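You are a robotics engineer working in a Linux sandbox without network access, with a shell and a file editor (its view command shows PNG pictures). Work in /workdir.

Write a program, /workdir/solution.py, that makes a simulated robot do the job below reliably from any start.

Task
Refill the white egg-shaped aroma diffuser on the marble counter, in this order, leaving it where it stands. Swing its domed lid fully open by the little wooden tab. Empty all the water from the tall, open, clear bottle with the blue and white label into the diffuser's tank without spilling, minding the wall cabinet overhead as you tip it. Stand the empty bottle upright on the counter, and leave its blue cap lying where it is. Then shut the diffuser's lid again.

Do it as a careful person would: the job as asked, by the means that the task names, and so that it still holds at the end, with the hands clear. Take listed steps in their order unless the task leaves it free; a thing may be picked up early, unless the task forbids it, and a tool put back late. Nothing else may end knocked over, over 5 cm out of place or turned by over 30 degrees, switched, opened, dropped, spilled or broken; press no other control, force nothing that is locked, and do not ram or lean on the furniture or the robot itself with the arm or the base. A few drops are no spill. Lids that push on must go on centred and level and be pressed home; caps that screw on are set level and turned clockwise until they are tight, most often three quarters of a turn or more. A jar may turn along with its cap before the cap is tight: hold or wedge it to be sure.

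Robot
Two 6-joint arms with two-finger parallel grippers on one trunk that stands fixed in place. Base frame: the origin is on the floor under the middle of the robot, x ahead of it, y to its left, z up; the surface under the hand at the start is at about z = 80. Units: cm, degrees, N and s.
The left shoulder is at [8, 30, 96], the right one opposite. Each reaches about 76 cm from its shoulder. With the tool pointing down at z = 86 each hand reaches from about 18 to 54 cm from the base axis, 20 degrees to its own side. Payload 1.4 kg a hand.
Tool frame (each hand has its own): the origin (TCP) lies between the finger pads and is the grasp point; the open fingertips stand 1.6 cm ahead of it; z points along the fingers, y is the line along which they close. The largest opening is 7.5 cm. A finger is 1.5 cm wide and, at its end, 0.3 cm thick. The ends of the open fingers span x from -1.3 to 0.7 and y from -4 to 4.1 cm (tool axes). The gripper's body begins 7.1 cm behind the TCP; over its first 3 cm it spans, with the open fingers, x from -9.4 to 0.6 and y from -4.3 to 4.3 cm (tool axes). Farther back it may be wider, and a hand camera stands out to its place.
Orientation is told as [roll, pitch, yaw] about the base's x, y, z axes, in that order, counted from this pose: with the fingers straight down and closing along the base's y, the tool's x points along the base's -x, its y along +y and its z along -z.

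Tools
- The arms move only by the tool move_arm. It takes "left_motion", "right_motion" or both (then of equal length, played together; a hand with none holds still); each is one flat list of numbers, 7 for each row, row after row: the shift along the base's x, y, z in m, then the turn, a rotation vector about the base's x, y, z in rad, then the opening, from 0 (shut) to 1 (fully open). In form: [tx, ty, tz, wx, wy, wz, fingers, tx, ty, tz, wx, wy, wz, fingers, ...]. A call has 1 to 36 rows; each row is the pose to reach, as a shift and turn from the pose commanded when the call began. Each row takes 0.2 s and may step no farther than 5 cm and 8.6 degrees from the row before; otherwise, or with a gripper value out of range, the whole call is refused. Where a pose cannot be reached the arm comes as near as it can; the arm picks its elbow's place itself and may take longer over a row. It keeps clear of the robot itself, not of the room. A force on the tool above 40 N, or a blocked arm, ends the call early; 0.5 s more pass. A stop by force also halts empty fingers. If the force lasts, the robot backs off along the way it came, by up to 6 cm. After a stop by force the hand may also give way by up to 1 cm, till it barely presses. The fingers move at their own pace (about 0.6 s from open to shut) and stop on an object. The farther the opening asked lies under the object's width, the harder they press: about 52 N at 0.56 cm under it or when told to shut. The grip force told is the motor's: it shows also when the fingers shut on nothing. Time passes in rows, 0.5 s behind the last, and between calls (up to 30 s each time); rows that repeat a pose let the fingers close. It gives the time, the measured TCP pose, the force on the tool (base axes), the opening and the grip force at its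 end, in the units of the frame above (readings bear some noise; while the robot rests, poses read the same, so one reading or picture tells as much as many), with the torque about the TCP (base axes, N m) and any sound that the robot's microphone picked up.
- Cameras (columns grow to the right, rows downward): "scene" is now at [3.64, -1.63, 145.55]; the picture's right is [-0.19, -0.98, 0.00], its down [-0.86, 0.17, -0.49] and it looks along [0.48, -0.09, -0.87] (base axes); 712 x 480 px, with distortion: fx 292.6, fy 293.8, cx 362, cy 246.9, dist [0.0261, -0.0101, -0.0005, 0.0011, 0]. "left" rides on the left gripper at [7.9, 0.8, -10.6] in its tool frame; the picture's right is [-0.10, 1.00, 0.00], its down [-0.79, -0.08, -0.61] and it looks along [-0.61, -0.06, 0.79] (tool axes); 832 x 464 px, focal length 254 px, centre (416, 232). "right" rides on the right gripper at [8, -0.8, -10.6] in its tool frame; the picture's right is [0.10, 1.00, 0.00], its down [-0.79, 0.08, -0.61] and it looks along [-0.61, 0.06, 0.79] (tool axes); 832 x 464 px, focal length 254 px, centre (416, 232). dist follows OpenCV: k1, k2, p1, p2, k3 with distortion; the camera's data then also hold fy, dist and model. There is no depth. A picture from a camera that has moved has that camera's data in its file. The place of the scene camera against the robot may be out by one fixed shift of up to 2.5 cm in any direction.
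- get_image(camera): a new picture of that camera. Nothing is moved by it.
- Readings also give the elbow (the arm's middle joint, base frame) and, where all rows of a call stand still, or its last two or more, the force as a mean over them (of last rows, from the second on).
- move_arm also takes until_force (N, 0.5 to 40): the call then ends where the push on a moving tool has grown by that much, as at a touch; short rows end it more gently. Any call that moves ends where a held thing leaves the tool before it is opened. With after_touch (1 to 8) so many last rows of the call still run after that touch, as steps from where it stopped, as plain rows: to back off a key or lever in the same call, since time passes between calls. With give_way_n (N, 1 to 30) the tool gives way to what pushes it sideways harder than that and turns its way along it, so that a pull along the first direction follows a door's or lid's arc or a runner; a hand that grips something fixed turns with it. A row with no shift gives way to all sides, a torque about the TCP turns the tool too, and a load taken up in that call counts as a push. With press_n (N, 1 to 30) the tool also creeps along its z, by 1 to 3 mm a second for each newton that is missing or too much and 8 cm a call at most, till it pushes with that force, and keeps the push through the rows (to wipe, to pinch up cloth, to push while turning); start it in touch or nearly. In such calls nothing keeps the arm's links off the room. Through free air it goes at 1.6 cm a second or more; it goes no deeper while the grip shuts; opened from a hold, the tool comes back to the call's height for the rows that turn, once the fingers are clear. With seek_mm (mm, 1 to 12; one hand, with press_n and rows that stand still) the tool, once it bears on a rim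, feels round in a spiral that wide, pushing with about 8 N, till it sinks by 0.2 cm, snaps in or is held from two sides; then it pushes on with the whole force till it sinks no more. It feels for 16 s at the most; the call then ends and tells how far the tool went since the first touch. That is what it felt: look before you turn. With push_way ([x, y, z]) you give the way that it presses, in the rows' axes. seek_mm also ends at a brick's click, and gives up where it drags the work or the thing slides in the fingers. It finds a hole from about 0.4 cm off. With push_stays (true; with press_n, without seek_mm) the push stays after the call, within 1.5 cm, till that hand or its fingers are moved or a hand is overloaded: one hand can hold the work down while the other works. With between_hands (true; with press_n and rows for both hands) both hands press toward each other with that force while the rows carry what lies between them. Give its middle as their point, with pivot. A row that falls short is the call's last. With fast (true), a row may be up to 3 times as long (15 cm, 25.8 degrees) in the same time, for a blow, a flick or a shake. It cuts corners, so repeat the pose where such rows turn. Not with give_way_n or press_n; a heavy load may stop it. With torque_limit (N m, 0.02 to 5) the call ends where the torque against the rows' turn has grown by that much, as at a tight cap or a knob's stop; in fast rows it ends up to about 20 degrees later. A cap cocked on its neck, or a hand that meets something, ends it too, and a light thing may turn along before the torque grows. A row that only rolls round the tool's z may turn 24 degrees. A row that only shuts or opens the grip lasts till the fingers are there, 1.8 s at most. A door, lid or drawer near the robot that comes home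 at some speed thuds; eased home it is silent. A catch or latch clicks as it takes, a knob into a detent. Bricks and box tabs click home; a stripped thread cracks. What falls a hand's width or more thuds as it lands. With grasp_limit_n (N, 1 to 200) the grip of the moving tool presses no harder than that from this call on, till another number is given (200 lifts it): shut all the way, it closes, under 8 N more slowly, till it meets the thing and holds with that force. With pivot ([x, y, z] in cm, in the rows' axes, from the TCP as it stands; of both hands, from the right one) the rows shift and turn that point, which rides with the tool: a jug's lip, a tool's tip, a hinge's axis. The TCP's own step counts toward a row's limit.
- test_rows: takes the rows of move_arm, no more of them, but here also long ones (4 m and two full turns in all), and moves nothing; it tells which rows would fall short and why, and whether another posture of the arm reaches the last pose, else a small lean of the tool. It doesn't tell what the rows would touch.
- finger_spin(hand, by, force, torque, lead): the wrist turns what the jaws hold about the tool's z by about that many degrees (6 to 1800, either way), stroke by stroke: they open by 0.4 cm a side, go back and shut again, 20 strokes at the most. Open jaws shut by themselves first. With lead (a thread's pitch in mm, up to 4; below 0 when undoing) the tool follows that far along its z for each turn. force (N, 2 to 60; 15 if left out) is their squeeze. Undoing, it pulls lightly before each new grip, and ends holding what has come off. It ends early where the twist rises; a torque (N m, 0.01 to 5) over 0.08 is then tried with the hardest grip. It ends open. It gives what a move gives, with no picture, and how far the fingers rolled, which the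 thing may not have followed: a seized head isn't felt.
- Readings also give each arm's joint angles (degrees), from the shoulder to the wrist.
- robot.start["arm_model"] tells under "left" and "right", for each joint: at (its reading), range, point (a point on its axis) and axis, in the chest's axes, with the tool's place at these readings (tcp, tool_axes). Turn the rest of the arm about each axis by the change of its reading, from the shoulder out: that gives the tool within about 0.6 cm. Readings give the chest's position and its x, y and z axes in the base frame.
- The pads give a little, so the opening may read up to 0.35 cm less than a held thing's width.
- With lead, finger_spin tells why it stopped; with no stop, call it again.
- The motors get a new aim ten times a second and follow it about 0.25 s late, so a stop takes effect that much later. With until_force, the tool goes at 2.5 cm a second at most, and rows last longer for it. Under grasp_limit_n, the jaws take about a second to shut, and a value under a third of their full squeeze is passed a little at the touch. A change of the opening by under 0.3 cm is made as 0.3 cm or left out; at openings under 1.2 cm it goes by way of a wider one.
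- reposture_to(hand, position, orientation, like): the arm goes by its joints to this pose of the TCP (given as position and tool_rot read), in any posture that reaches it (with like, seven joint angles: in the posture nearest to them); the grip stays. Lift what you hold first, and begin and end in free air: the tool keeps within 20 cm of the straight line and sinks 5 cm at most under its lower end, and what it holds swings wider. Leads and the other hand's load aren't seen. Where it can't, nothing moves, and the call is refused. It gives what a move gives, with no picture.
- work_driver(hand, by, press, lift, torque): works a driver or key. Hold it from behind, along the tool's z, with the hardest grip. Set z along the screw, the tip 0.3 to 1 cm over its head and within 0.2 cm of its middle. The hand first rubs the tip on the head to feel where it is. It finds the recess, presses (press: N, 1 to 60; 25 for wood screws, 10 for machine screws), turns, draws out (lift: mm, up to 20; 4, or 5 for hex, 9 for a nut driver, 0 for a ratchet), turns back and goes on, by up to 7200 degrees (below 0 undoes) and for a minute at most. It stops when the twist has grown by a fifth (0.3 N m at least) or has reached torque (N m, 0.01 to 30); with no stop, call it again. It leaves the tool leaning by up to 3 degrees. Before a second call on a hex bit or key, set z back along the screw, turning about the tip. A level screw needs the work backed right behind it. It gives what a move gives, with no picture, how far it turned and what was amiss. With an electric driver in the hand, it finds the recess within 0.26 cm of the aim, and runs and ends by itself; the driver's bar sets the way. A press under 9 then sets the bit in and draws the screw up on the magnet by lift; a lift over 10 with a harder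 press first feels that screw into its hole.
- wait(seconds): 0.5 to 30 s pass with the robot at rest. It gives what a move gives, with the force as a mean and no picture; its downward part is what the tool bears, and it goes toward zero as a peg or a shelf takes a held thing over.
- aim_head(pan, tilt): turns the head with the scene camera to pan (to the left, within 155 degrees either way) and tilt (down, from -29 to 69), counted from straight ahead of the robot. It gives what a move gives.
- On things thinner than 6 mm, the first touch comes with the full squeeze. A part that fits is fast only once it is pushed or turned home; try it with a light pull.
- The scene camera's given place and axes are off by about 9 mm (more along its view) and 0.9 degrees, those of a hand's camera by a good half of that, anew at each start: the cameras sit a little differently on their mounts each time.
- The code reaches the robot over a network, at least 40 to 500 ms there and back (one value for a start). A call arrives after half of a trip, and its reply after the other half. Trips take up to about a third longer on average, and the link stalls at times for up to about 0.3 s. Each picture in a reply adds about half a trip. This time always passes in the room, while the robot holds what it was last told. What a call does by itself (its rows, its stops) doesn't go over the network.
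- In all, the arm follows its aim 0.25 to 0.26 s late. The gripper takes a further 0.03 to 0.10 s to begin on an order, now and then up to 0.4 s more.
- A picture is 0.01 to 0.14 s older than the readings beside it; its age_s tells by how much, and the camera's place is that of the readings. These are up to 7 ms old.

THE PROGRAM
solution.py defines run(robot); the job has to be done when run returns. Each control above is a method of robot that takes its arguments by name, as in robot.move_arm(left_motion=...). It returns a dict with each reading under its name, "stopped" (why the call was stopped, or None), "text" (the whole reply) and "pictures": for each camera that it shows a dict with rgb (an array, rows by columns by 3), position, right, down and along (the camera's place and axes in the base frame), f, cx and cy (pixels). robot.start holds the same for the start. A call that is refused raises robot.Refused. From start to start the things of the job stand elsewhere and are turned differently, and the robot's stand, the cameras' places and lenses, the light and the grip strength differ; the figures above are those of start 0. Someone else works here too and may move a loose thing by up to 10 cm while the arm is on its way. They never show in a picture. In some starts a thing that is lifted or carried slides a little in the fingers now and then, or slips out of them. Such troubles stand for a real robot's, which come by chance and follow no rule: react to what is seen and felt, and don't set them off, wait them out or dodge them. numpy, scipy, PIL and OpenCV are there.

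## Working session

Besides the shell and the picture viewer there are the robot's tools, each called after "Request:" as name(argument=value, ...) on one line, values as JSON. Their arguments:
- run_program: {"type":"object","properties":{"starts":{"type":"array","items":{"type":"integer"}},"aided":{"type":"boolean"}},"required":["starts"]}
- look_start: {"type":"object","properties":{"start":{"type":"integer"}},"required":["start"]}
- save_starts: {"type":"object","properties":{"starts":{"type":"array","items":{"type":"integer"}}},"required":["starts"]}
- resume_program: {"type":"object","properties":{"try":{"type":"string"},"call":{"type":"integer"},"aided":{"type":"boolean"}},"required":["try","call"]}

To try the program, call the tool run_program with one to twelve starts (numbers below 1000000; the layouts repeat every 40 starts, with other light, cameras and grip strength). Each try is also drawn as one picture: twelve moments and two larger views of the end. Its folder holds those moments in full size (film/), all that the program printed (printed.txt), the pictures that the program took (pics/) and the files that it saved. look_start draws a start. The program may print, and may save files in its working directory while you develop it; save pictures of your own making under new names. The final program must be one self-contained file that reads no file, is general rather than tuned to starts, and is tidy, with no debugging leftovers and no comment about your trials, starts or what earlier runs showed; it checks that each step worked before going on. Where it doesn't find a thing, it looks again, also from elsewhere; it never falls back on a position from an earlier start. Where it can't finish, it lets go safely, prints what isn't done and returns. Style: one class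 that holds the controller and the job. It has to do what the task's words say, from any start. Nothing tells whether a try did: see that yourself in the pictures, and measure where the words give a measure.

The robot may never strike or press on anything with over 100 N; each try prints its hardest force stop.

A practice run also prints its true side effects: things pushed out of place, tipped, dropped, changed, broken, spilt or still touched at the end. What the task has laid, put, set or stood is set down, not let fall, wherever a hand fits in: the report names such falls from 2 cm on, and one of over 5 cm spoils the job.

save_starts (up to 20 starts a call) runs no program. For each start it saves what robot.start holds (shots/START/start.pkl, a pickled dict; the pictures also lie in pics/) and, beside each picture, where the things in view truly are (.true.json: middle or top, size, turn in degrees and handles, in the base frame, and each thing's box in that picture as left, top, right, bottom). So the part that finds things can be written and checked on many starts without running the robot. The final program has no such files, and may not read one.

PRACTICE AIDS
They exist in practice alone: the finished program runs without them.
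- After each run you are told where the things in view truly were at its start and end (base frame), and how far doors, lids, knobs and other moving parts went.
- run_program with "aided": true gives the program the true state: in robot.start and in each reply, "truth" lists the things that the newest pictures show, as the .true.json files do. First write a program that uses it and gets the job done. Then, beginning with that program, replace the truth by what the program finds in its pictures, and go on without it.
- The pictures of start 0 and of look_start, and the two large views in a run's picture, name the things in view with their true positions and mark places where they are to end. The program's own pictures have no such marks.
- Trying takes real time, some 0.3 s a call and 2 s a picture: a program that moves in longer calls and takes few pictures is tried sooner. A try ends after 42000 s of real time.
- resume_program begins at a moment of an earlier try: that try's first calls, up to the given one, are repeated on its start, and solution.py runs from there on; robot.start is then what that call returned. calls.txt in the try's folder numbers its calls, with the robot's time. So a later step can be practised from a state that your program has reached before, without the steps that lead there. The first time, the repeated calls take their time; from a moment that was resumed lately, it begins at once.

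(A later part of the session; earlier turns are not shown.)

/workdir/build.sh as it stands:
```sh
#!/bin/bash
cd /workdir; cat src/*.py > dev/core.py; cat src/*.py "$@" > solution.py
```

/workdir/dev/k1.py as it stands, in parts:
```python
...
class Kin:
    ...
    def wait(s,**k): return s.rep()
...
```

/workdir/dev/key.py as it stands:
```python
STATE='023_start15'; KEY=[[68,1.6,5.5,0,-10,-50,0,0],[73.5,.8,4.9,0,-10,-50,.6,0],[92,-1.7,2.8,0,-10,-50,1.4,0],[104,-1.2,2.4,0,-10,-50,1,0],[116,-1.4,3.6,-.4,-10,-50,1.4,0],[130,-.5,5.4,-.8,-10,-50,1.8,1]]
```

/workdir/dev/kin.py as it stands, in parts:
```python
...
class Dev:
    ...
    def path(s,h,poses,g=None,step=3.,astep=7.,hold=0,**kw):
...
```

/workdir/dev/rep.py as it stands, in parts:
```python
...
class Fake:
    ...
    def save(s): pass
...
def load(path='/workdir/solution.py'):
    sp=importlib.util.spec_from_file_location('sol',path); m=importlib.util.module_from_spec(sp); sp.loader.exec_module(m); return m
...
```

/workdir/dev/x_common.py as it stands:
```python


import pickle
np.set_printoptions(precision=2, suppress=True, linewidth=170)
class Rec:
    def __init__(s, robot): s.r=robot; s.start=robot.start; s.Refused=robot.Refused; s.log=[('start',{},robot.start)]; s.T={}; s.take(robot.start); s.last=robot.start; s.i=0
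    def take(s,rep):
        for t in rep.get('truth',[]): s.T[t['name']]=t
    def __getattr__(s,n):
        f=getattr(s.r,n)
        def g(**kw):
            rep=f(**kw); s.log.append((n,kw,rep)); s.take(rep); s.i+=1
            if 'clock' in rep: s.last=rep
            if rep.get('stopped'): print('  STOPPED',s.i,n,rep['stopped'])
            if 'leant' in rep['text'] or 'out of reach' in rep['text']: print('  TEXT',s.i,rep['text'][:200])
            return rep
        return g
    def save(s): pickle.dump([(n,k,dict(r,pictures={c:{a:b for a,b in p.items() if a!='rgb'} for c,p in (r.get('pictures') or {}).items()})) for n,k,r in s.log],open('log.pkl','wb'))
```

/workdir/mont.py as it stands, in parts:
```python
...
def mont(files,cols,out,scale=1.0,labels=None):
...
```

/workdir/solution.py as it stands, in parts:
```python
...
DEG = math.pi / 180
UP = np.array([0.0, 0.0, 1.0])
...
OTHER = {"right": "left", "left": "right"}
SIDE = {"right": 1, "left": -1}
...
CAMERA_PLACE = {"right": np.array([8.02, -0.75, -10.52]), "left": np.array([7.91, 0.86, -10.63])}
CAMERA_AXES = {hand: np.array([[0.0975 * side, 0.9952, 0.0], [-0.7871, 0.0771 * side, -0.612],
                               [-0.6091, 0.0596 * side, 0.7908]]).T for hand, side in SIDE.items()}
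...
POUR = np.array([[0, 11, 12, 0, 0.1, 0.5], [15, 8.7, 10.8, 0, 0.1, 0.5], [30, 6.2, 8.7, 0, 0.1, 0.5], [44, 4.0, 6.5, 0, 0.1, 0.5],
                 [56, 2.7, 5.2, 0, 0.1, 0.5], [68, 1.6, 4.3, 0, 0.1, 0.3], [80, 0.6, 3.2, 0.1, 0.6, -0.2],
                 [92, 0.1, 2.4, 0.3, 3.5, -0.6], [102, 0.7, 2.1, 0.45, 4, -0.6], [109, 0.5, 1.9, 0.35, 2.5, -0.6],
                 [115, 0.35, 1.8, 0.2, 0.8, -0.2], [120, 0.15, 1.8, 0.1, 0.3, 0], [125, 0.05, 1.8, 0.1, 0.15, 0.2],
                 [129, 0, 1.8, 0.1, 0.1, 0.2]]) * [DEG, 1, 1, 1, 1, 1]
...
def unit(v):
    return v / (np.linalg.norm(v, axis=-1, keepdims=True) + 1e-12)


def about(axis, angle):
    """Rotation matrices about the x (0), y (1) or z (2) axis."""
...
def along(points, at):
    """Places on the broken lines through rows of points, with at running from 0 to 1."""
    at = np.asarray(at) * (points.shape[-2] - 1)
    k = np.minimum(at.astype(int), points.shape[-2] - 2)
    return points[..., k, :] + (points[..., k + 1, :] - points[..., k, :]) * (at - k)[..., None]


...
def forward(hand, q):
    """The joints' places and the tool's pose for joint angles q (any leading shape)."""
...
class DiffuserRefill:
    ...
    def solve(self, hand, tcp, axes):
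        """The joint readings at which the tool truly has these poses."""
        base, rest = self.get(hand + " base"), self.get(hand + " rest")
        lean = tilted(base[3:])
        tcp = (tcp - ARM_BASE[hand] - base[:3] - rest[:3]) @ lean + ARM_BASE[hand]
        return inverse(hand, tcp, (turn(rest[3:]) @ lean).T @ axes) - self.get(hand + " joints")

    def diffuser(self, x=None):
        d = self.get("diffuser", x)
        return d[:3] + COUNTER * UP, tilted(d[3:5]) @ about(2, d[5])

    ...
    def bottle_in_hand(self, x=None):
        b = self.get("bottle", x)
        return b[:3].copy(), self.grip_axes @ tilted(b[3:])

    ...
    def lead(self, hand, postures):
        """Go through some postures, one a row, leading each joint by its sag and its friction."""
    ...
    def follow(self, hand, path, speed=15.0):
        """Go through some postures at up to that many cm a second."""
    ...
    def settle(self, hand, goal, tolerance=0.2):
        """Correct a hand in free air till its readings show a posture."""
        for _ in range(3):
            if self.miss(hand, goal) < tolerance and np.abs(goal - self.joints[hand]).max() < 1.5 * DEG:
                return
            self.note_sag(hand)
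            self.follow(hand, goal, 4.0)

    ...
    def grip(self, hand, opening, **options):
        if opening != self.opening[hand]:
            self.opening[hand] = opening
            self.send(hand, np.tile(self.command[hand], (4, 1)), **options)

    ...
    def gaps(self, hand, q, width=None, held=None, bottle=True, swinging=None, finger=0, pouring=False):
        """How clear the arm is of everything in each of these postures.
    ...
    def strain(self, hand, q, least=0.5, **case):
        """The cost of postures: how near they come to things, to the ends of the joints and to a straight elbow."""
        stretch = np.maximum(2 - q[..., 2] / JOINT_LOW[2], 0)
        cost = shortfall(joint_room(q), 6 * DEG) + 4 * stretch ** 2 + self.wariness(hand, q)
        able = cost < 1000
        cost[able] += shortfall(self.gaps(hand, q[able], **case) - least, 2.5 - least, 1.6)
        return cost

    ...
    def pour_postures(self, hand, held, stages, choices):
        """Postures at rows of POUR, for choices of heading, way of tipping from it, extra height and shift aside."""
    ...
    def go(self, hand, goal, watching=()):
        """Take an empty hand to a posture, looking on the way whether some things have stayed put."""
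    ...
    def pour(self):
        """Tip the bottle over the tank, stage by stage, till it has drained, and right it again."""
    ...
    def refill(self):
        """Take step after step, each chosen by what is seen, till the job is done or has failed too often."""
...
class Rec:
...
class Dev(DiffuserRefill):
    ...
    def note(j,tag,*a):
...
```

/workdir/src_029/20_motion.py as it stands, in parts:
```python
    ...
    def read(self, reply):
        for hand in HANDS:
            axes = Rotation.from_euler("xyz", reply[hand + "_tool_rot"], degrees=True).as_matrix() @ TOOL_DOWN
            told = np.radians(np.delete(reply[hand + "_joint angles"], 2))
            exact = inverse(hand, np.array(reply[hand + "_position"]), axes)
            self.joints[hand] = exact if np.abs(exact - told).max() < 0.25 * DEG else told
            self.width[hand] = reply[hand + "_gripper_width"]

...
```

View /workdir/v/a.png

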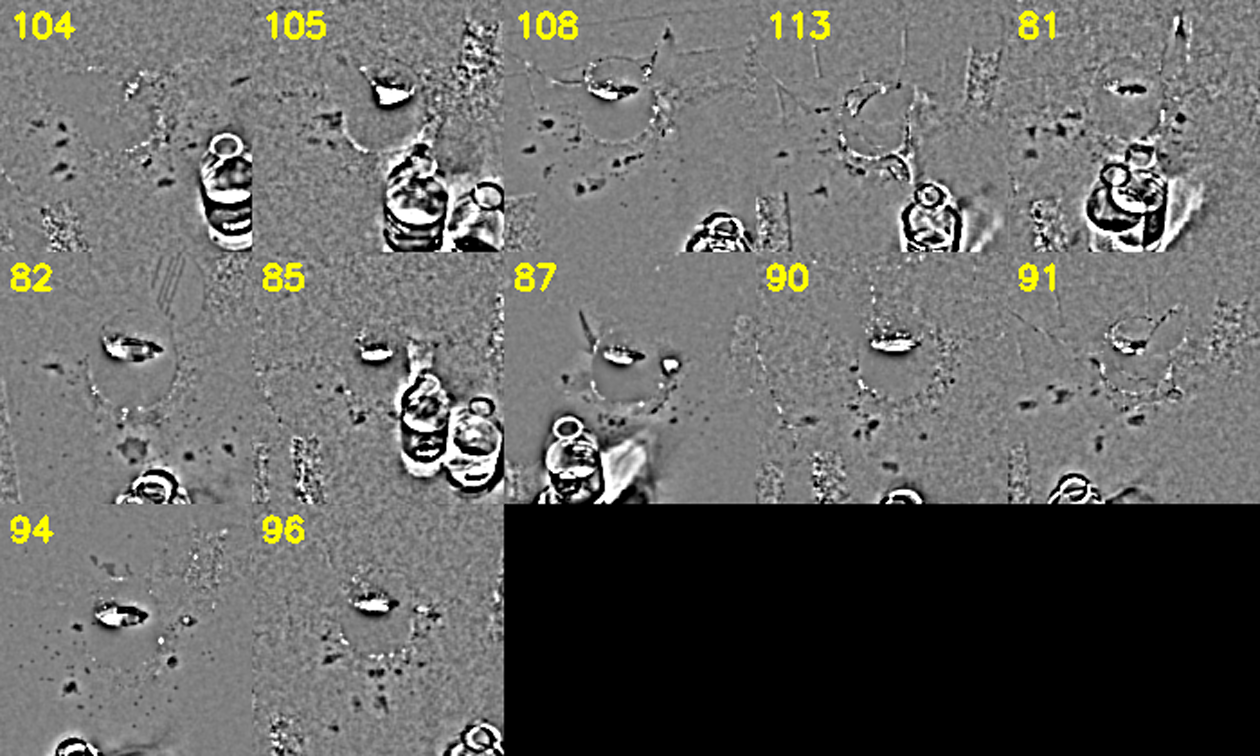

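```bash
cd /workdir/dev; cat > w1.py <<'E'
import sys,re,cv2,numpy as np; sys.path.insert(0,'/workdir'); from mont import mont; from lg import log
ims=[];lab=[]
for run in sys.argv[2:]:
    L=log(run); N=open(f'/workdir/runs/{run}/notes.txt').read(); p=int(re.findall(r'\[(\d+)\] pour',N)[-1])
    I=[i for i in range(p,len(L)) if L[i][0]=='get_image' and L[i][1]['camera']!='scene']
    im=list(L[I[int(sys.argv[1])]][2]['pictures'].values())[0]['rgb'][...,::-1]
    ims.append((255*(im[0:420,230:620]/255)**.6).astype('uint8')); lab.append(run[9:])
mont(ims,4,'/workdir/v/a.png',1.15,lab)
E
python w1.py 0 $(ls ../runs | grep 029_)
```

```text
(no output)
```

View /workdir/v/a.png

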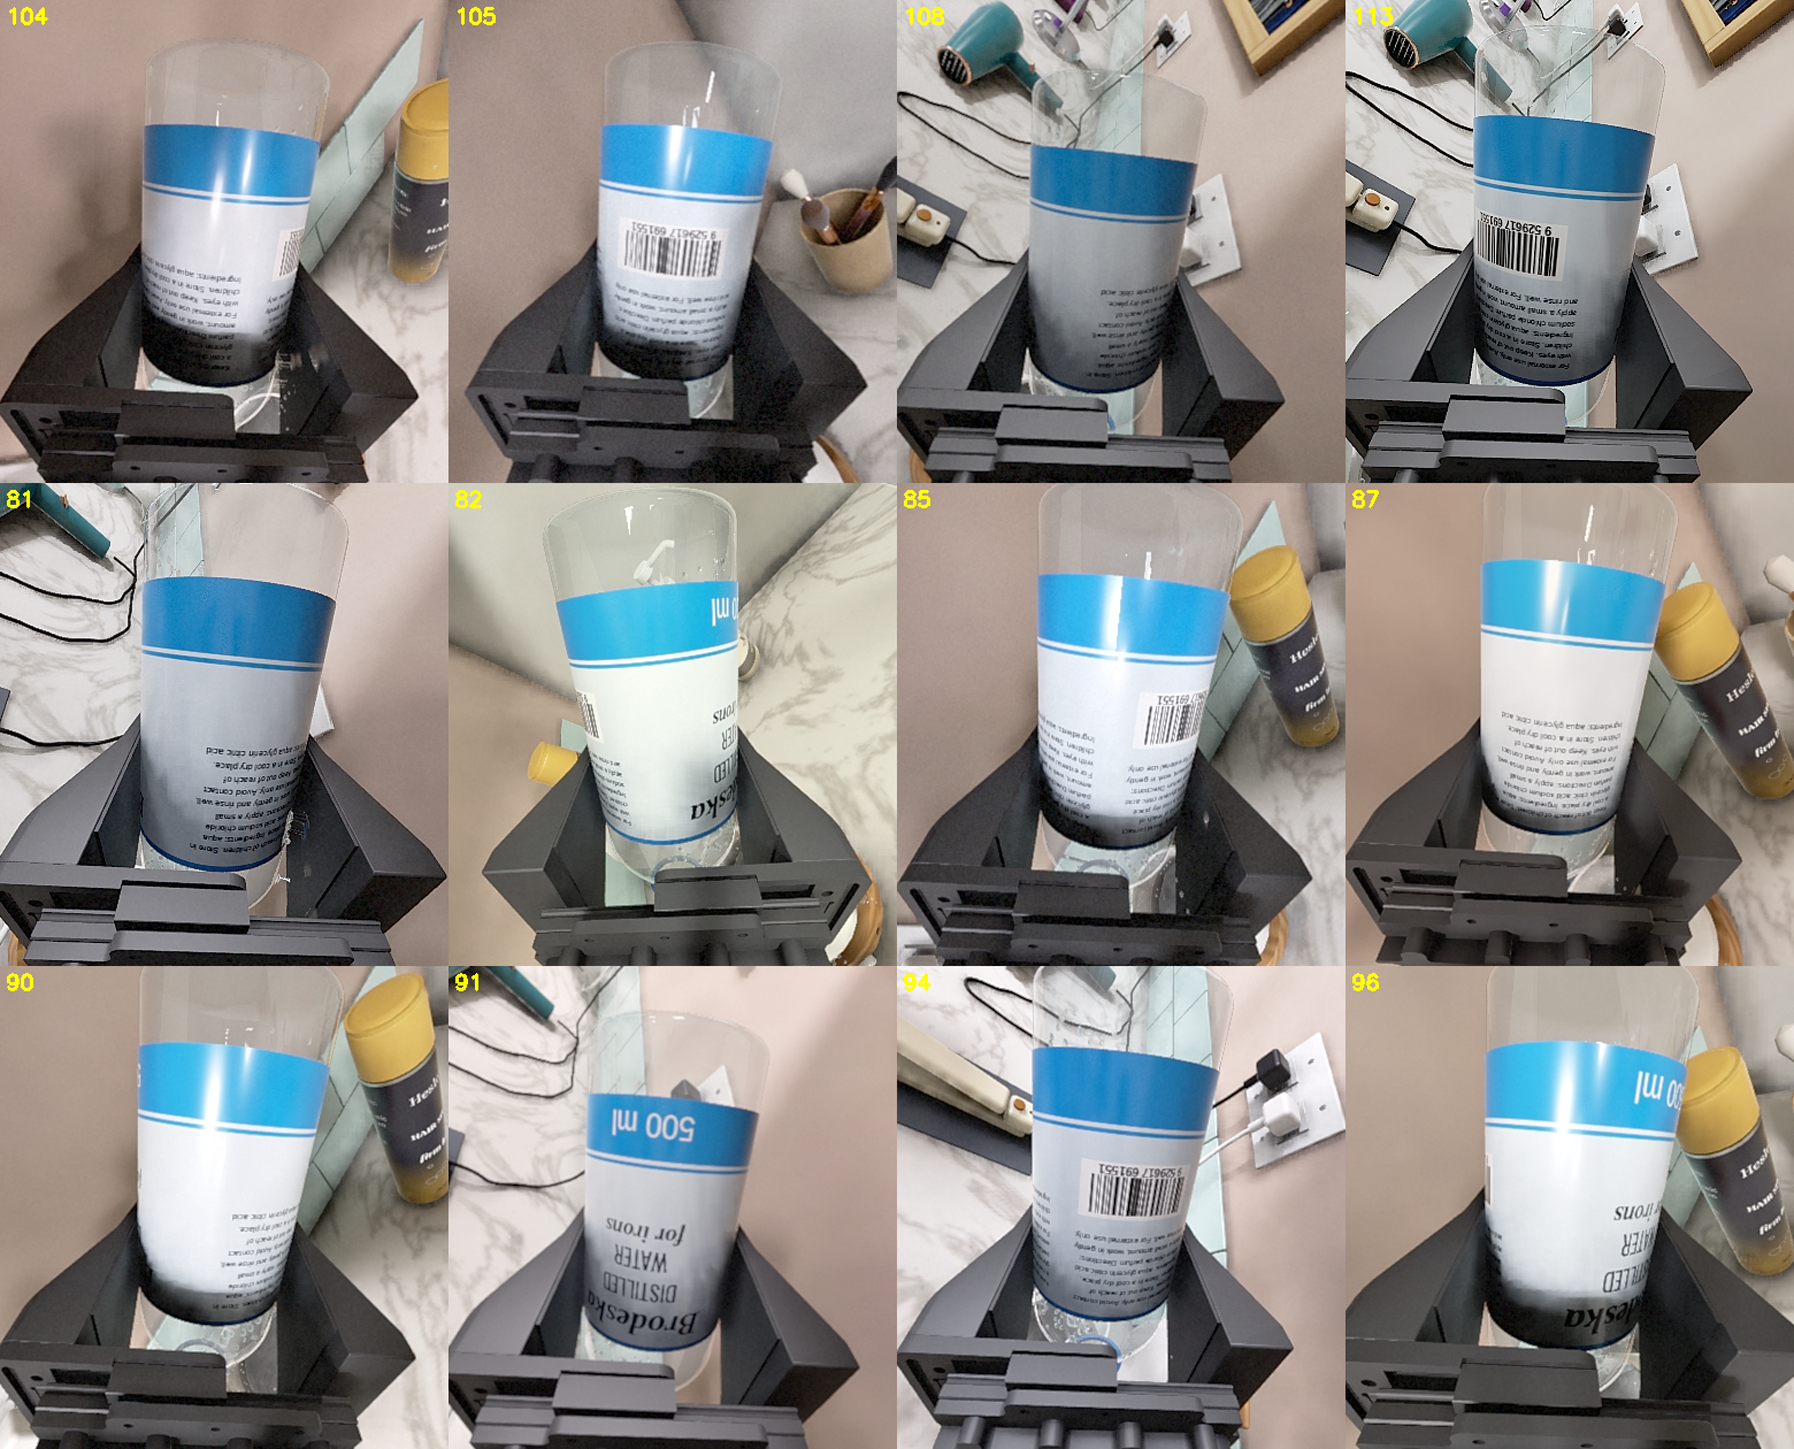

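```bash
cd /workdir; cat ex.sh; cat dev/dc.py; ls dev/x*.py; sed -n 100,125p runs/029_start81/calls.txt | cut -c1-160
```

```text
#!/bin/bash
cd /workdir; echo "STATE='$1'; KEY=$2" > dev/key.py; ./build.sh dev/x_common.py dev/x3.py dev/key.py dev/x5.py
"dc.py runs: count specks that appeared between the before and after pictures of the watching hand"
import sys,cv2,numpy as np; sys.path.insert(0,'/workdir'); from mont import mont; from lg import log
ims=[];lab=[]
for run in sys.argv[1:]:
    P=[cv2.imread(f)[...,::-1].astype(np.float32) for f in sorted(__import__('glob').glob(f'/workdir/runs/{run}/pics/*_left.png'))]
    a,b=(P[0]+P[1]).mean(2)/2,(P[-1]+P[-2]).mean(2)/2; d=np.log(b+20)-np.log(a+20); d=cv2.GaussianBlur(d,(0,0),.7); d=d-cv2.medianBlur(np.clip(d*300+128,0,255).astype('uint8'),11)/300+128/300
    m=(np.abs(d)>.045).astype('uint8'); edge=cv2.dilate((np.minimum(a,b)<70).astype('uint8'),np.ones((7,7)))
    n,l,st,c=cv2.connectedComponentsWithStats(cv2.dilate(m,np.ones((2,2)))); ok=[k for k in range(1,n) if max(st[k,2:4])<14 and not edge[int(c[k,1]),int(c[k,0])] and not (c[k,0]<290 and c[k,1]>300)]
    im=np.ascontiguousarray(P[-1][...,::-1].astype('uint8'))
    for k in ok: cv2.circle(im,(int(c[k,0]),int(c[k,1])),5,(0,0,255),1)
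    print(run,len(ok),'specks, area',int(sum(st[k,4] for k in ok))); ims+=[im]; lab+=[run]
mont(ims,1 if len(ims)<2 else 2,'/workdir/v/a.png',1.3 if len(ims)<2 else .9,lab)
dev/x1.py
dev/x2.py
dev/x3.py
dev/x4.py
dev/x5.py
dev/x6.py
dev/x_common.py
100 122.4 s get_image
101 122.9 s get_image
102 126.8 s move_arm
103 126.9 s get_image
104 127.5 s get_image
105 127.7 s get_image
106 129.6 s move_arm
107 131.0 s move_arm
108 138.2 s move_arm
109 141.8 s wait
110 141.9 s get_image
111 149.7 s move_arm
112 151.8 s move_arm
113 151.9 s get_image
114 158.4 s move_arm
115 158.5 s get_image
116 161.4 s move_arm
117 162.8 s move_arm
118 162.9 s get_image
119 165.2 s move_arm
120 166.8 s move_arm
121 169.8 s move_arm
122 169.8 s get_image
123 175.1 s move_arm
124 180.9 s move_arm
125 182.0 s aim_head
```

```bash
cd /workdir; cat dev/x5.py; cut -c1-600 dev/key.py; cat dev/rep.py; grep -l "state.pkl\|_state" dev/*.py; ls *.pkl st* 2>/dev/null | head
```

```text
# ---- experiment: resumed pour. KEY rows: tilt, short, height, aside, heading, side, seconds to get there, picture there
def look_pose(j,hand,target,dirs):
    "best posture for a camera looking at target"
    best=None
    for d,az,el,roll in dirs:
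        v=np.array([math.cos(el)*math.cos(az),math.cos(el)*math.sin(az),-math.sin(el)])
        r=unit(np.cross(v,UP)); C=np.column_stack([r,np.cross(v,r),v])@about(2,roll); A=C@CAMERA_AXES[hand].T
        q=j.solve(hand,target-d*unit(v-0.3*C[:,1])-A@CAMERA_PLACE[hand],A); c=j.strain(hand,q[None],width=7.5)[0]+0.3*d+100*(q[4]>140*DEG)
        if best is None or c<best[0]: best=(c,q,(d,az/DEG,el/DEG,roll/DEG))
    j.say('look',best[0],best[2]); return best[1]
def run(robot):
    rb=Rec(robot); j=Dev(rb); j.log=[]; vars(j).update(pickle.load(open('/workdir/dev/state_%s.pkl'%STATE,'rb'))); j.read(robot.start); h=j.holder; o=OTHER[h]
    K=np.array(KEY,float)
    def post(k):
        return j.pour_postures(h,j.bottle_in_hand(),np.stack([k[...,0]*DEG,k[...,1],k[...,2]],-1),np.stack([k[...,4]*DEG,k[...,5]*DEG,0*k[...,0],k[...,3]],-1))
    print('gaps',j.gaps(h,post(K),width=6.8,angle=LID_OPEN).round(1),'room',(joint_room(post(K))/DEG).round())
    j.follow(h,post(K[0]),3.0); j.settle(h,post(K[0]),.25)
    j.grip(o,7.5); j.go(o,look_pose(j,o,j.diffuser()[0]+5*UP,[(d,az*DEG*SIDE[h],el*DEG,r*DEG) for d in (26,29,32,36,40) for az in range(-100,-30,10) for el in (30,40,50) for r in range(-180,180,20)]))
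    rb.wait(seconds=1)
    for c in (o,o,'scene'): rb.get_image(camera=c)
    j.note_sag(h); rows=[]
    for a,b in zip(K[:-1],K[1:]):
        n=max(1,round(b[6]/.2)); rows+=list(post(np.linspace(a,b,n+1)[1:]))
        if b[7]: j.lead(h,np.array(rows)); rows=[]; rb.get_image(camera=o); j.note('pour',h,b[0],post(b))
    rb.wait(seconds=2.5); j.note('pour',h,200,post(b))
    j.follow(h,post(along(K,np.linspace(1,0,30))),9.0); j.settle(h,post(K[0]),.25)
    for c in (h,o,o,'scene'): rb.get_image(camera=c)
    rb.save(); open('notes.txt','w').write('\n'.join(j.log)+'\n')
STATE='023_start15'; KEY=[[68,1.6,5.5,0,-10,-50,0,0],[73.5,.8,4.9,0,-10,-50,.6,0],[92,-1.7,2.8,0,-10,-50,1.4,0],[104,-1.2,2.4,0,-10,-50,1,0],[116,-1.4,3.6,-.4,-10,-50,1.4,0],[130,-.5,5.4,-.8,-10,-50,1.8,1]]
"replay a run's log through the solution.py that made it (or the present one)"
import sys,pickle,importlib.util,numpy as np,cv2
sys.path.insert(0,'/workdir'); from mont import mont; from lg import log
np.set_printoptions(precision=2,suppress=True,linewidth=170)
class End(Exception): pass
class Fake:
    Refused=type('Refused',(Exception,),{})
    def __init__(s,run,upto=1e9): s.L=log(run); s.start=s.L[0][2]; s.i=0; s.upto=upto; s.T={}; s.take(s.start); s.hook=None
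    def take(s,rep):
        for t in rep.get('truth',[]): s.T[t['name']]=t
    def save(s): pass
    def __getattr__(s,n):
        def g(**kw):
            if s.hook: s.hook(s.i,n,kw)
            s.i+=1
            if s.i>=min(len(s.L),s.upto+1): raise End
            m,k,r=s.L[s.i]
            if m!=n: print('DIVERGED at',s.i,m,n); raise End
            s.take(r); return r
        return g
def load(path='/workdir/solution.py'):
    sp=importlib.util.spec_from_file_location('sol',path); m=importlib.util.module_from_spec(sp); sp.loader.exec_module(m); return m
def overlay(j,v,r,sc=1):
    im=cv2.resize(np.ascontiguousarray(v.picture['rgb'][...,::-1]),None,fx=sc,fy=sc,interpolation=cv2.INTER_CUBIC)
    for u,g in zip(j.drawn(v,r.model,r.state),r.good): cv2.circle(im,tuple(((u+.5)*sc-.5).round().astype(int).tolist()),1,(0,255,0) if g else (0,0,255),-1)
    return im
start0:
pics
```

```bash
cd /workdir/dev; grep -l "state_" *.py; ls state_* ; cat $(grep -l "state_" *.py | grep -v "x[0-9]" | head -1); ls ../keep | tr '\n' ' '
```

```text
snap.py
x5.py
state_015_start8.pkl
state_021_start33.pkl
state_023_start15.pkl
"snap.py run call class: the job's state at a call of a run"
import sys; sys.path.insert(0,'/workdir/dev')
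from rep import *
run,n,cls=sys.argv[1],int(sys.argv[2]),sys.argv[3]
m=load(f'/workdir/runs/{run}/solution.py'); rb=Fake(run,n); j=getattr(m,cls)(rb); j.log=[]
try: j.refill()
except End: pass
d={k:v for k,v in vars(j).items() if k not in('robot','log')}; pickle.dump(d,open(f'/workdir/dev/state_{run}.pkl','wb')); print(rb.i,j.log[-3:])
021_start22 021_start26 021_start33 021_start9 023_start1 023_start11 023_start12 023_start13 023_start15 023_start18 023_start19 023_start24 023_start25 023_start27 023_start33 023_start38 029_start104 029_start105 029_start108 029_start113 029_start81 029_start82 029_start85 029_start87 029_start90 029_start91 029_start94 029_start96 
```

```bash
cd /workdir/dev; cat > snap.py <<'E'
"snap.py run call: the job's state at a call of a run"
import sys; sys.path.insert(0,'/workdir/dev')
from rep import *
run,n=sys.argv[1],int(sys.argv[2])
m=load(f'/workdir/runs/{run}/solution.py'); rb=Fake(run,n); j=m.Dev(rb); j.log=[]; K={}
j.hook=lambda tag,*a: K.update(plan=a[0]) if tag=='plan' else None
def h(i,name,kw):
    if i==n and 'd' not in K: K['d']=pickle.dumps(dict({k:v for k,v in vars(j).items() if k not in('robot','log','hook')},plan=K['plan']))
rb.hook=h
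try: j.refill()
except End: pass
open(f'/workdir/dev/state_{run}.pkl','wb').write(K['d']); print(rb.i,j.log[-3:])
E
python snap.py 029_start81 107
cat > x5.py <<'E'
# ---- experiment: resumed pour. KEY: tilts row by row; (tilts, farther, lower) changes
def look_pose(j,hand,target,dirs):
    "best posture for a camera looking at target"
    best=None
    for d,az,el,roll in dirs:
        v=np.array([math.cos(el)*math.cos(az),math.cos(el)*math.sin(az),-math.sin(el)])
        r=unit(np.cross(v,UP)); C=np.column_stack([r,np.cross(v,r),v])@about(2,roll); A=C@CAMERA_AXES[hand].T
        q=j.solve(hand,target-d*unit(v-0.3*C[:,1])-A@CAMERA_PLACE[hand],A); c=j.strain(hand,q[None],width=7.5)[0]+0.3*d+100*(q[4]>140*DEG)
        if best is None or c<best[0]: best=(c,q,(d,az/DEG,el/DEG,roll/DEG))
    print('look',best[0],best[2]); return best[1]
def run(robot):
    rb=Rec(robot); j=Dev(rb); j.log=[]; vars(j).update(pickle.load(open('/workdir/dev/state_%s.pkl'%STATE,'rb'))); j.read(robot.start); h=j.holder; o=OTHER[h]
    T,(at_,farther,lower)=KEY; T=np.radians(T)
    def postures(tilts):
        at=np.interp(tilts,POUR[:,0],np.linspace(0,1,len(POUR))); S=along(POUR,at)
        S[:,1]-=np.interp(tilts,np.radians(at_),farther); S[:,2]-=np.interp(tilts,np.radians(at_),lower)
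        return j.pour_postures(h,j.bottle_in_hand(),S,along(j.plan.choices,at))
    print('gaps',j.gaps(h,postures(T),width=6.8,pouring=True).round(1))
    if j.width[o]<5:
        j.grip(o,7.5); j.go(o,look_pose(j,o,j.diffuser()[0]+5*UP,[(d,az*DEG*SIDE[h],el*DEG,r*DEG) for d in (32,36,40) for az in range(-100,-30,10) for el in (30,40) for r in range(-180,180,20)]))
        rb.wait(seconds=1)
    for c in (o,o,'scene'): rb.get_image(camera=c)
    j.lead(h,postures(T))
    for _ in range(3): rb.get_image(camera=o)
    j.read(rb.wait(seconds=2.5)); j.note('pour',h,200,postures(T)[-1]); rb.get_image(camera=o)
    j.follow(h,postures(np.linspace(T[-1],68*DEG,20)),9.0); j.settle(h,postures([68*DEG])[0],.4)
    for c in (h,o,o,'scene'): rb.get_image(camera=c)
    rb.save(); open('notes.txt','w').write('\n'.join(j.log)+'\n')
E
cd ..; ./ex.sh 029_start81 "WET_TILTS/DEG,([0,1],[0,0],[0,0])"; cd dev; python - <<'E'
from rep import *
m=load(); rb=Fake('029_start81',0); j=m.Dev(rb); vars(j).update(pickle.load(open('state_029_start81.pkl','rb'))); DEG=m.DEG
print(np.column_stack([m.POUR[:,0]/DEG,j.plan.choices/[DEG,DEG,1,1]]))
h,o='right','left'; j.opening[o]=7.5
q=m.look_pose(j,o,j.diffuser()[0]+5*m.UP,[(d,az*DEG,el*DEG,r*DEG) for d in (32,36,40) for az in range(-100,-30,10) for el in (30,40) for r in range(-180,180,20)]); print(q/DEG,m.forward(o,q).tcp)
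j.joints[o]=q; print(j.gaps(h,j.pour_postures(h,j.bottle_in_hand(),m.POUR,j.plan.choices),width=6.8,pouring=True))
E
```

```text
109 ['[104] track scene diffuser 11/13 tab 0/0 NO', '[105] track left diffuser 33/42 tab 0/0 ', '[107] pour r 68 lid 100.0 /100 D [68.3, -16.7, 85.5] 0 / [ 68.6 -16.7] B [61.1, -8.9, 94.6] 69 / [60.9 -9.1 95.2] 68 w 6.32 miss [-0.2 -0.1  0.1] sag0.9 ']
[[  0.    10.   -50.     0.     0.  ]
 [ 15.    10.   -50.     0.76   0.  ]
 [ 30.    10.   -50.     1.32   0.02]
 [ 44.    10.   -50.     2.3    0.2 ]
 [ 56.     9.72 -50.     3.03   0.58]
 [ 68.     7.5  -50.     2.27   0.58]
 [ 80.     2.5  -50.     1.1    0.2 ]
 [ 92.     0.   -50.     0.31   0.02]
 [102.    -2.78 -50.     0.31  -0.02]
 [109.   -10.   -50.     1.1   -0.18]
 [115.   -16.94 -50.     2.38  -0.42]
 [120.   -17.22 -50.     4.02  -0.38]
 [125.   -12.5  -50.     5.45  -0.62]
 [129.   -10.   -50.     6.    -0.8 ]]
look 10.799999999999999 (36, -40.0, 29.999999999999996, 80.0)
[10.58 60.65 58.48 11.49 26.6  79.56] [59.08  2.99 94.5 ]
[ 1.95  2.35  2.27  1.78  1.38  0.37 -0.61 -0.82 -1.24 -1.29 -0.15 -0.04  0.21  0.82]
```

Request:
resume_program(try="029_start81", call=107, aided=true)

```text
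start 81: the program ran to its end; ended at 159 s after 18 calls; force stops 0; side effects: water bottle tipped; water bottle is still touched; picture: runs/030_start81/film.png
truly, at the start (base frame, cm): aroma diffuser lid middle [68.7, -16.0, 92.0], turned to -0.0 degrees (shut 0.0, open 105.0); distilled water bottle middle [47.4, -13.7, 89.4], turned 29.0 degrees; aroma diffuser middle [68.6, -16.1, 85.5], turned 156.0 degrees; hair dryer middle [53.5, 36.5, 83.4], turned -99.0 degrees; distilled water bottle cap middle [28.0, -25.0, 80.8], turned 90.0 degrees; body lotion bottle middle [45.0, -51.5, 88.7], turned -100.0 degrees; hair dryer cord middle [63.2, 32.1, 82.2]; pegs drawer middle [42.0, -36.5, 63.9], slid to 0.0 (shut 0.0, open 39.0); hair spray can middle [65.0, -38.5, 89.8], turned -95.0 degrees; make-up brush middle [61.0, -47.7, 88.4], turned 85.0 degrees; straightener arm middle [40.2, 1.5, 85.1], turned to 9.0 degrees (shut 0.0, open 9.0); make-up brush middle [59.8, -51.7, 87.4], turned -169.0 degrees; hair spray can cap middle [65.0, -38.5, 100.0], turned -95.0 degrees; brush pot middle [61.0, -50.5, 84.8], turned 90.0 degrees; hair straightener middle [42.3, 1.5, 82.1], turned -90.0 degrees; face cloths drawer middle [42.0, 13.5, 63.9], slid to 0.0 (shut 0.0, open 39.0)
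truly, at the end (base frame, cm): aroma diffuser lid middle [66.4, -22.9, 95.8], turned to 100.1 degrees (shut 0.0, open 105.0); distilled water bottle middle [61.3, -9.1, 94.5], turned 38.0 degrees; aroma diffuser middle [68.3, -16.7, 85.5], turned 163.0 degrees; aroma diffuser cord middle [65.3, -13.3, 88.1]; hair straightener cord middle [67.2, 3.5, 86.8]; straightener key middle [53.0, 1.5, 84.1], slid to -0.0 (shut 0.0, open 0.3); hair straightener plug middle [72.6, 4.5, 102.2], turned -90.0 degrees; aroma diffuser key middle [70.2, -10.6, 82.0], slid to -0.0 (shut 0.0, open 0.3); aroma diffuser plug middle [72.6, -1.5, 102.2], turned -90.0 degrees; hair straightener middle [42.3, 1.5, 82.1], turned -90.0 degrees; straightener arm middle [40.2, 1.5, 85.1], turned to 9.0 degrees (shut 0.0, open 9.0); heat mat middle [42.0, 1.5, 80.2], turned -90.0 degrees; hair dryer cord middle [63.2, 32.1, 82.2]; hair spray can middle [65.0, -38.5, 89.8], turned -95.0 degrees; hair spray can cap middle [65.0, -38.5, 100.0], turned -95.0 degrees; face cloths drawer middle [42.0, 13.5, 63.9], slid to 0.0 (shut 0.0, open 39.0)
truly, parts that move: aroma diffuser lid turns from 0 (shut) to 105 (open) degrees: -0 at the start, -0 to 100.1 on the way, 100.1 at the end; pegs drawer slides from 0 (shut) to 390 (open) mm: 0 at the start, 0 to 0 on the way, 0 at the end; straightener arm turns from 0 (shut) to 9 (open) degrees: 9 at the start, 9 to 9 on the way, 9 at the end; face cloths drawer slides from 0 (shut) to 390 (open) mm: 0 at the start, 0 to 0 on the way, 0 at the end; straightener key slides from 0 (shut) to 3 (open) mm: -0 at the start, -0 to -0 on the way, -0 at the end; aroma diffuser key slides from 0 (shut) to 3 (open) mm: -0 at the start, -0 to -0 on the way, -0 at the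 end
gaps [ 1.2  1.1  1.   0.9  0.6  0.5  0.3  0.2  0.  -0.2 -0.2 -0.2 -0.3 -0.3 -0.2 -0.2 -0.1 -0.1  0.   0.2  0.2  0.3  0.3  0.2  0.1 -0.  -0.2 -0.4  0.   0.3  0.6  0.8]
look 10.799999999999999 (36, -40.0, 29.999999999999996, 80.0)
```

```bash
cd /workdir/dev; cat ../runs/030_start81/calls.txt | tail -20 | tr '\n' ';'; ls ../runs/030_start81/pics | grep png | tr '\n' ' '; cp -r ../runs/030_start81/pics ../keep/030_start81; cat > w2.py <<'E'
import sys,glob,cv2,numpy as np; sys.path.insert(0,'/workdir'); from mont import mont
F=[f for f in sorted(glob.glob(f'/workdir/keep/{sys.argv[1]}/*_left.png')) if '/000_' not in f]
K=eval(sys.argv[2]); mont([cv2.imread(F[k]) for k in K],2,'/workdir/v/a.png',1.1,[F[k][-12:] for k in K])
E
python w2.py 030_start81 "[1,2,5,7]"
```

```text
106 129.6 s move_arm;107 131.0 s move_arm;108 132.8 s move_arm;109 139.1 s move_arm;110 140.7 s wait;111 140.8 s get_image;112 140.9 s get_image;113 141.1 s get_image;114 148.3 s move_arm;115 148.4 s get_image;116 148.6 s get_image;117 148.7 s get_image;118 151.9 s wait;119 152.0 s get_image;120 157.2 s move_arm;121 158.6 s move_arm;122 158.7 s get_image;123 158.8 s get_image;124 159.0 s get_image;125 159.1 s get_image;132_left.png 133_left.png 134_scene.png 136_left.png 137_left.png 139_left.png 141_left.png 145_right.png 146_left.png 147_left.png 148_scene.png 
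```

View /workdir/v/a.png

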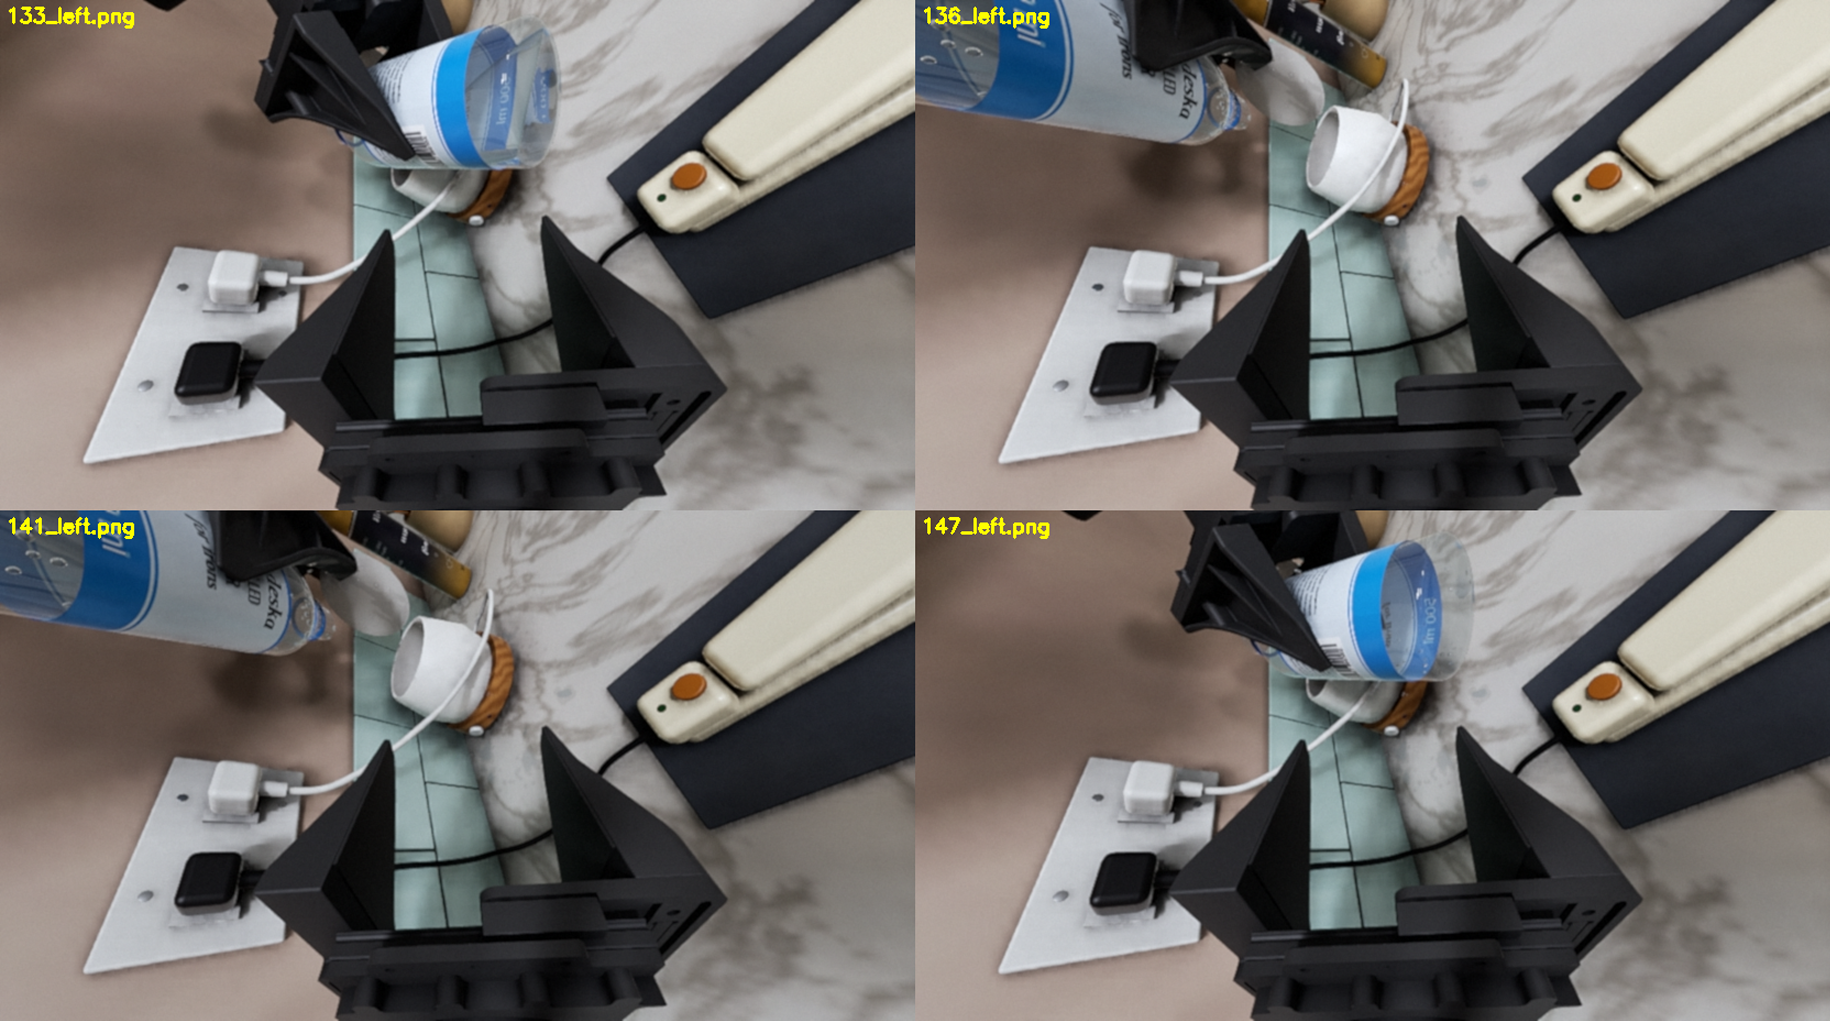

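```bash
cd /workdir/dev; cat > w3.py <<'E'
import sys,glob,cv2,numpy as np,os,shutil; sys.path.insert(0,'/workdir'); from mont import mont
ims=[];lab=[]
for r in sys.argv[1:]:
    if not os.path.isdir(f'/workdir/keep/{r}'): shutil.copytree(f'/workdir/runs/{r}/pics',f'/workdir/keep/{r}')
    for cam,box in(('left',(slice(0,330),slice(270,640))),('scene',(slice(110,275),slice(265,450)))):
        P=[np.log(cv2.imread(f).astype(np.float32)+20) for f in sorted(glob.glob(f'/workdir/keep/{r}/*_{cam}.png')) if '/000_' not in f]
        a,b=((P[0]+P[1])/2,(P[-1]+P[-2])/2) if cam=='left' else (P[0],P[-1])
        d=cv2.GaussianBlur((b-a)[...,2],(0,0),.7); d=d-cv2.GaussianBlur(d,(0,0),8)
        ims.append(cv2.resize(cv2.cvtColor(np.clip(d[box]*1200+128,0,255).astype('uint8'),cv2.COLOR_GRAY2BGR),(481,429))); lab.append(r[:3])
mont(ims[::2]+ims[1::2],len(ims)//2,'/workdir/v/a.png',1,lab[::2]*2)
E
python w3.py 030_start81; cd ..; ./ex.sh 029_start81 "np.r_[69,71,74,78,83,88,93,98,103,107,109,110,111,112,np.linspace(113.6,129,8)],([0,1],[0,0],[0,0])"
```

```text
(no output)
```

Request:
resume_program(try="030_start81", call=110, aided=true)

```text
start 81: the program ran to its end; ended at 157 s after 15 calls; force stops 0; side effects: water bottle tipped; water bottle is still touched; picture: runs/031_start81/film.png
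truly, at the start (base frame, cm): aroma diffuser lid middle [68.7, -16.0, 92.0], turned to -0.0 degrees (shut 0.0, open 105.0); distilled water bottle middle [47.4, -13.7, 89.4], turned 29.0 degrees; aroma diffuser middle [68.6, -16.1, 85.5], turned 156.0 degrees; hair dryer middle [53.5, 36.5, 83.4], turned -99.0 degrees; distilled water bottle cap middle [28.0, -25.0, 80.8], turned 90.0 degrees; body lotion bottle middle [45.0, -51.5, 88.7], turned -100.0 degrees; hair dryer cord middle [63.2, 32.1, 82.2]; pegs drawer middle [42.0, -36.5, 63.9], slid to 0.0 (shut 0.0, open 39.0); hair spray can middle [65.0, -38.5, 89.8], turned -95.0 degrees; make-up brush middle [61.0, -47.7, 88.4], turned 85.0 degrees; straightener arm middle [40.2, 1.5, 85.1], turned to 9.0 degrees (shut 0.0, open 9.0); make-up brush middle [59.8, -51.7, 87.4], turned -169.0 degrees; hair spray can cap middle [65.0, -38.5, 100.0], turned -95.0 degrees; brush pot middle [61.0, -50.5, 84.8], turned 90.0 degrees; hair straightener middle [42.3, 1.5, 82.1], turned -90.0 degrees; face cloths drawer middle [42.0, 13.5, 63.9], slid to 0.0 (shut 0.0, open 39.0)
truly, at the end (base frame, cm): aroma diffuser lid middle [66.4, -22.9, 95.8], turned to 100.1 degrees (shut 0.0, open 105.0); distilled water bottle middle [61.5, -9.0, 94.9], turned 38.0 degrees; aroma diffuser middle [68.3, -16.7, 85.5], turned 163.0 degrees; aroma diffuser cord middle [65.3, -13.3, 88.1]; hair straightener cord middle [67.2, 3.5, 86.8]; straightener key middle [53.0, 1.5, 84.1], slid to -0.0 (shut 0.0, open 0.3); hair straightener plug middle [72.6, 4.5, 102.2], turned -90.0 degrees; aroma diffuser key middle [70.2, -10.6, 82.0], slid to -0.0 (shut 0.0, open 0.3); aroma diffuser plug middle [72.6, -1.5, 102.2], turned -90.0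 degrees; hair straightener middle [42.3, 1.5, 82.1], turned -90.0 degrees; straightener arm middle [40.2, 1.5, 85.1], turned to 9.0 degrees (shut 0.0, open 9.0); heat mat middle [42.0, 1.5, 80.2], turned -90.0 degrees; hair dryer cord middle [63.2, 32.1, 82.2]; hair spray can middle [65.0, -38.5, 89.8], turned -95.0 degrees; hair spray can cap middle [65.0, -38.5, 100.0], turned -95.0 degrees; face cloths drawer middle [42.0, 13.5, 63.9], slid to 0.0 (shut 0.0, open 39.0)
truly, parts that move: aroma diffuser lid turns from 0 (shut) to 105 (open) degrees: -0 at the start, -0 to 100.1 on the way, 100.1 at the end; pegs drawer slides from 0 (shut) to 390 (open) mm: 0 at the start, 0 to 0 on the way, 0 at the end; straightener arm turns from 0 (shut) to 9 (open) degrees: 9 at the start, 9 to 9 on the way, 9 at the end; face cloths drawer slides from 0 (shut) to 390 (open) mm: 0 at the start, 0 to 0 on the way, 0 at the end; straightener key slides from 0 (shut) to 3 (open) mm: -0 at the start, -0 to -0 on the way, -0 at the end; aroma diffuser key slides from 0 (shut) to 3 (open) mm: -0 at the start, -0 to -0 on the way, -0 at the end
gaps [ 0.3  0.1 -0.2 -0.5 -0.7 -0.8 -0.8 -1.1 -1.2 -1.3 -1.2 -1.  -0.9 -0.7 -0.4  0.3  0.1 -0.1 -0.4  0.1  0.5  0.8]
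```

```bash
cd /workdir/dev; python w3.py 030_start81 031_start81
```

```text
(no output)
```

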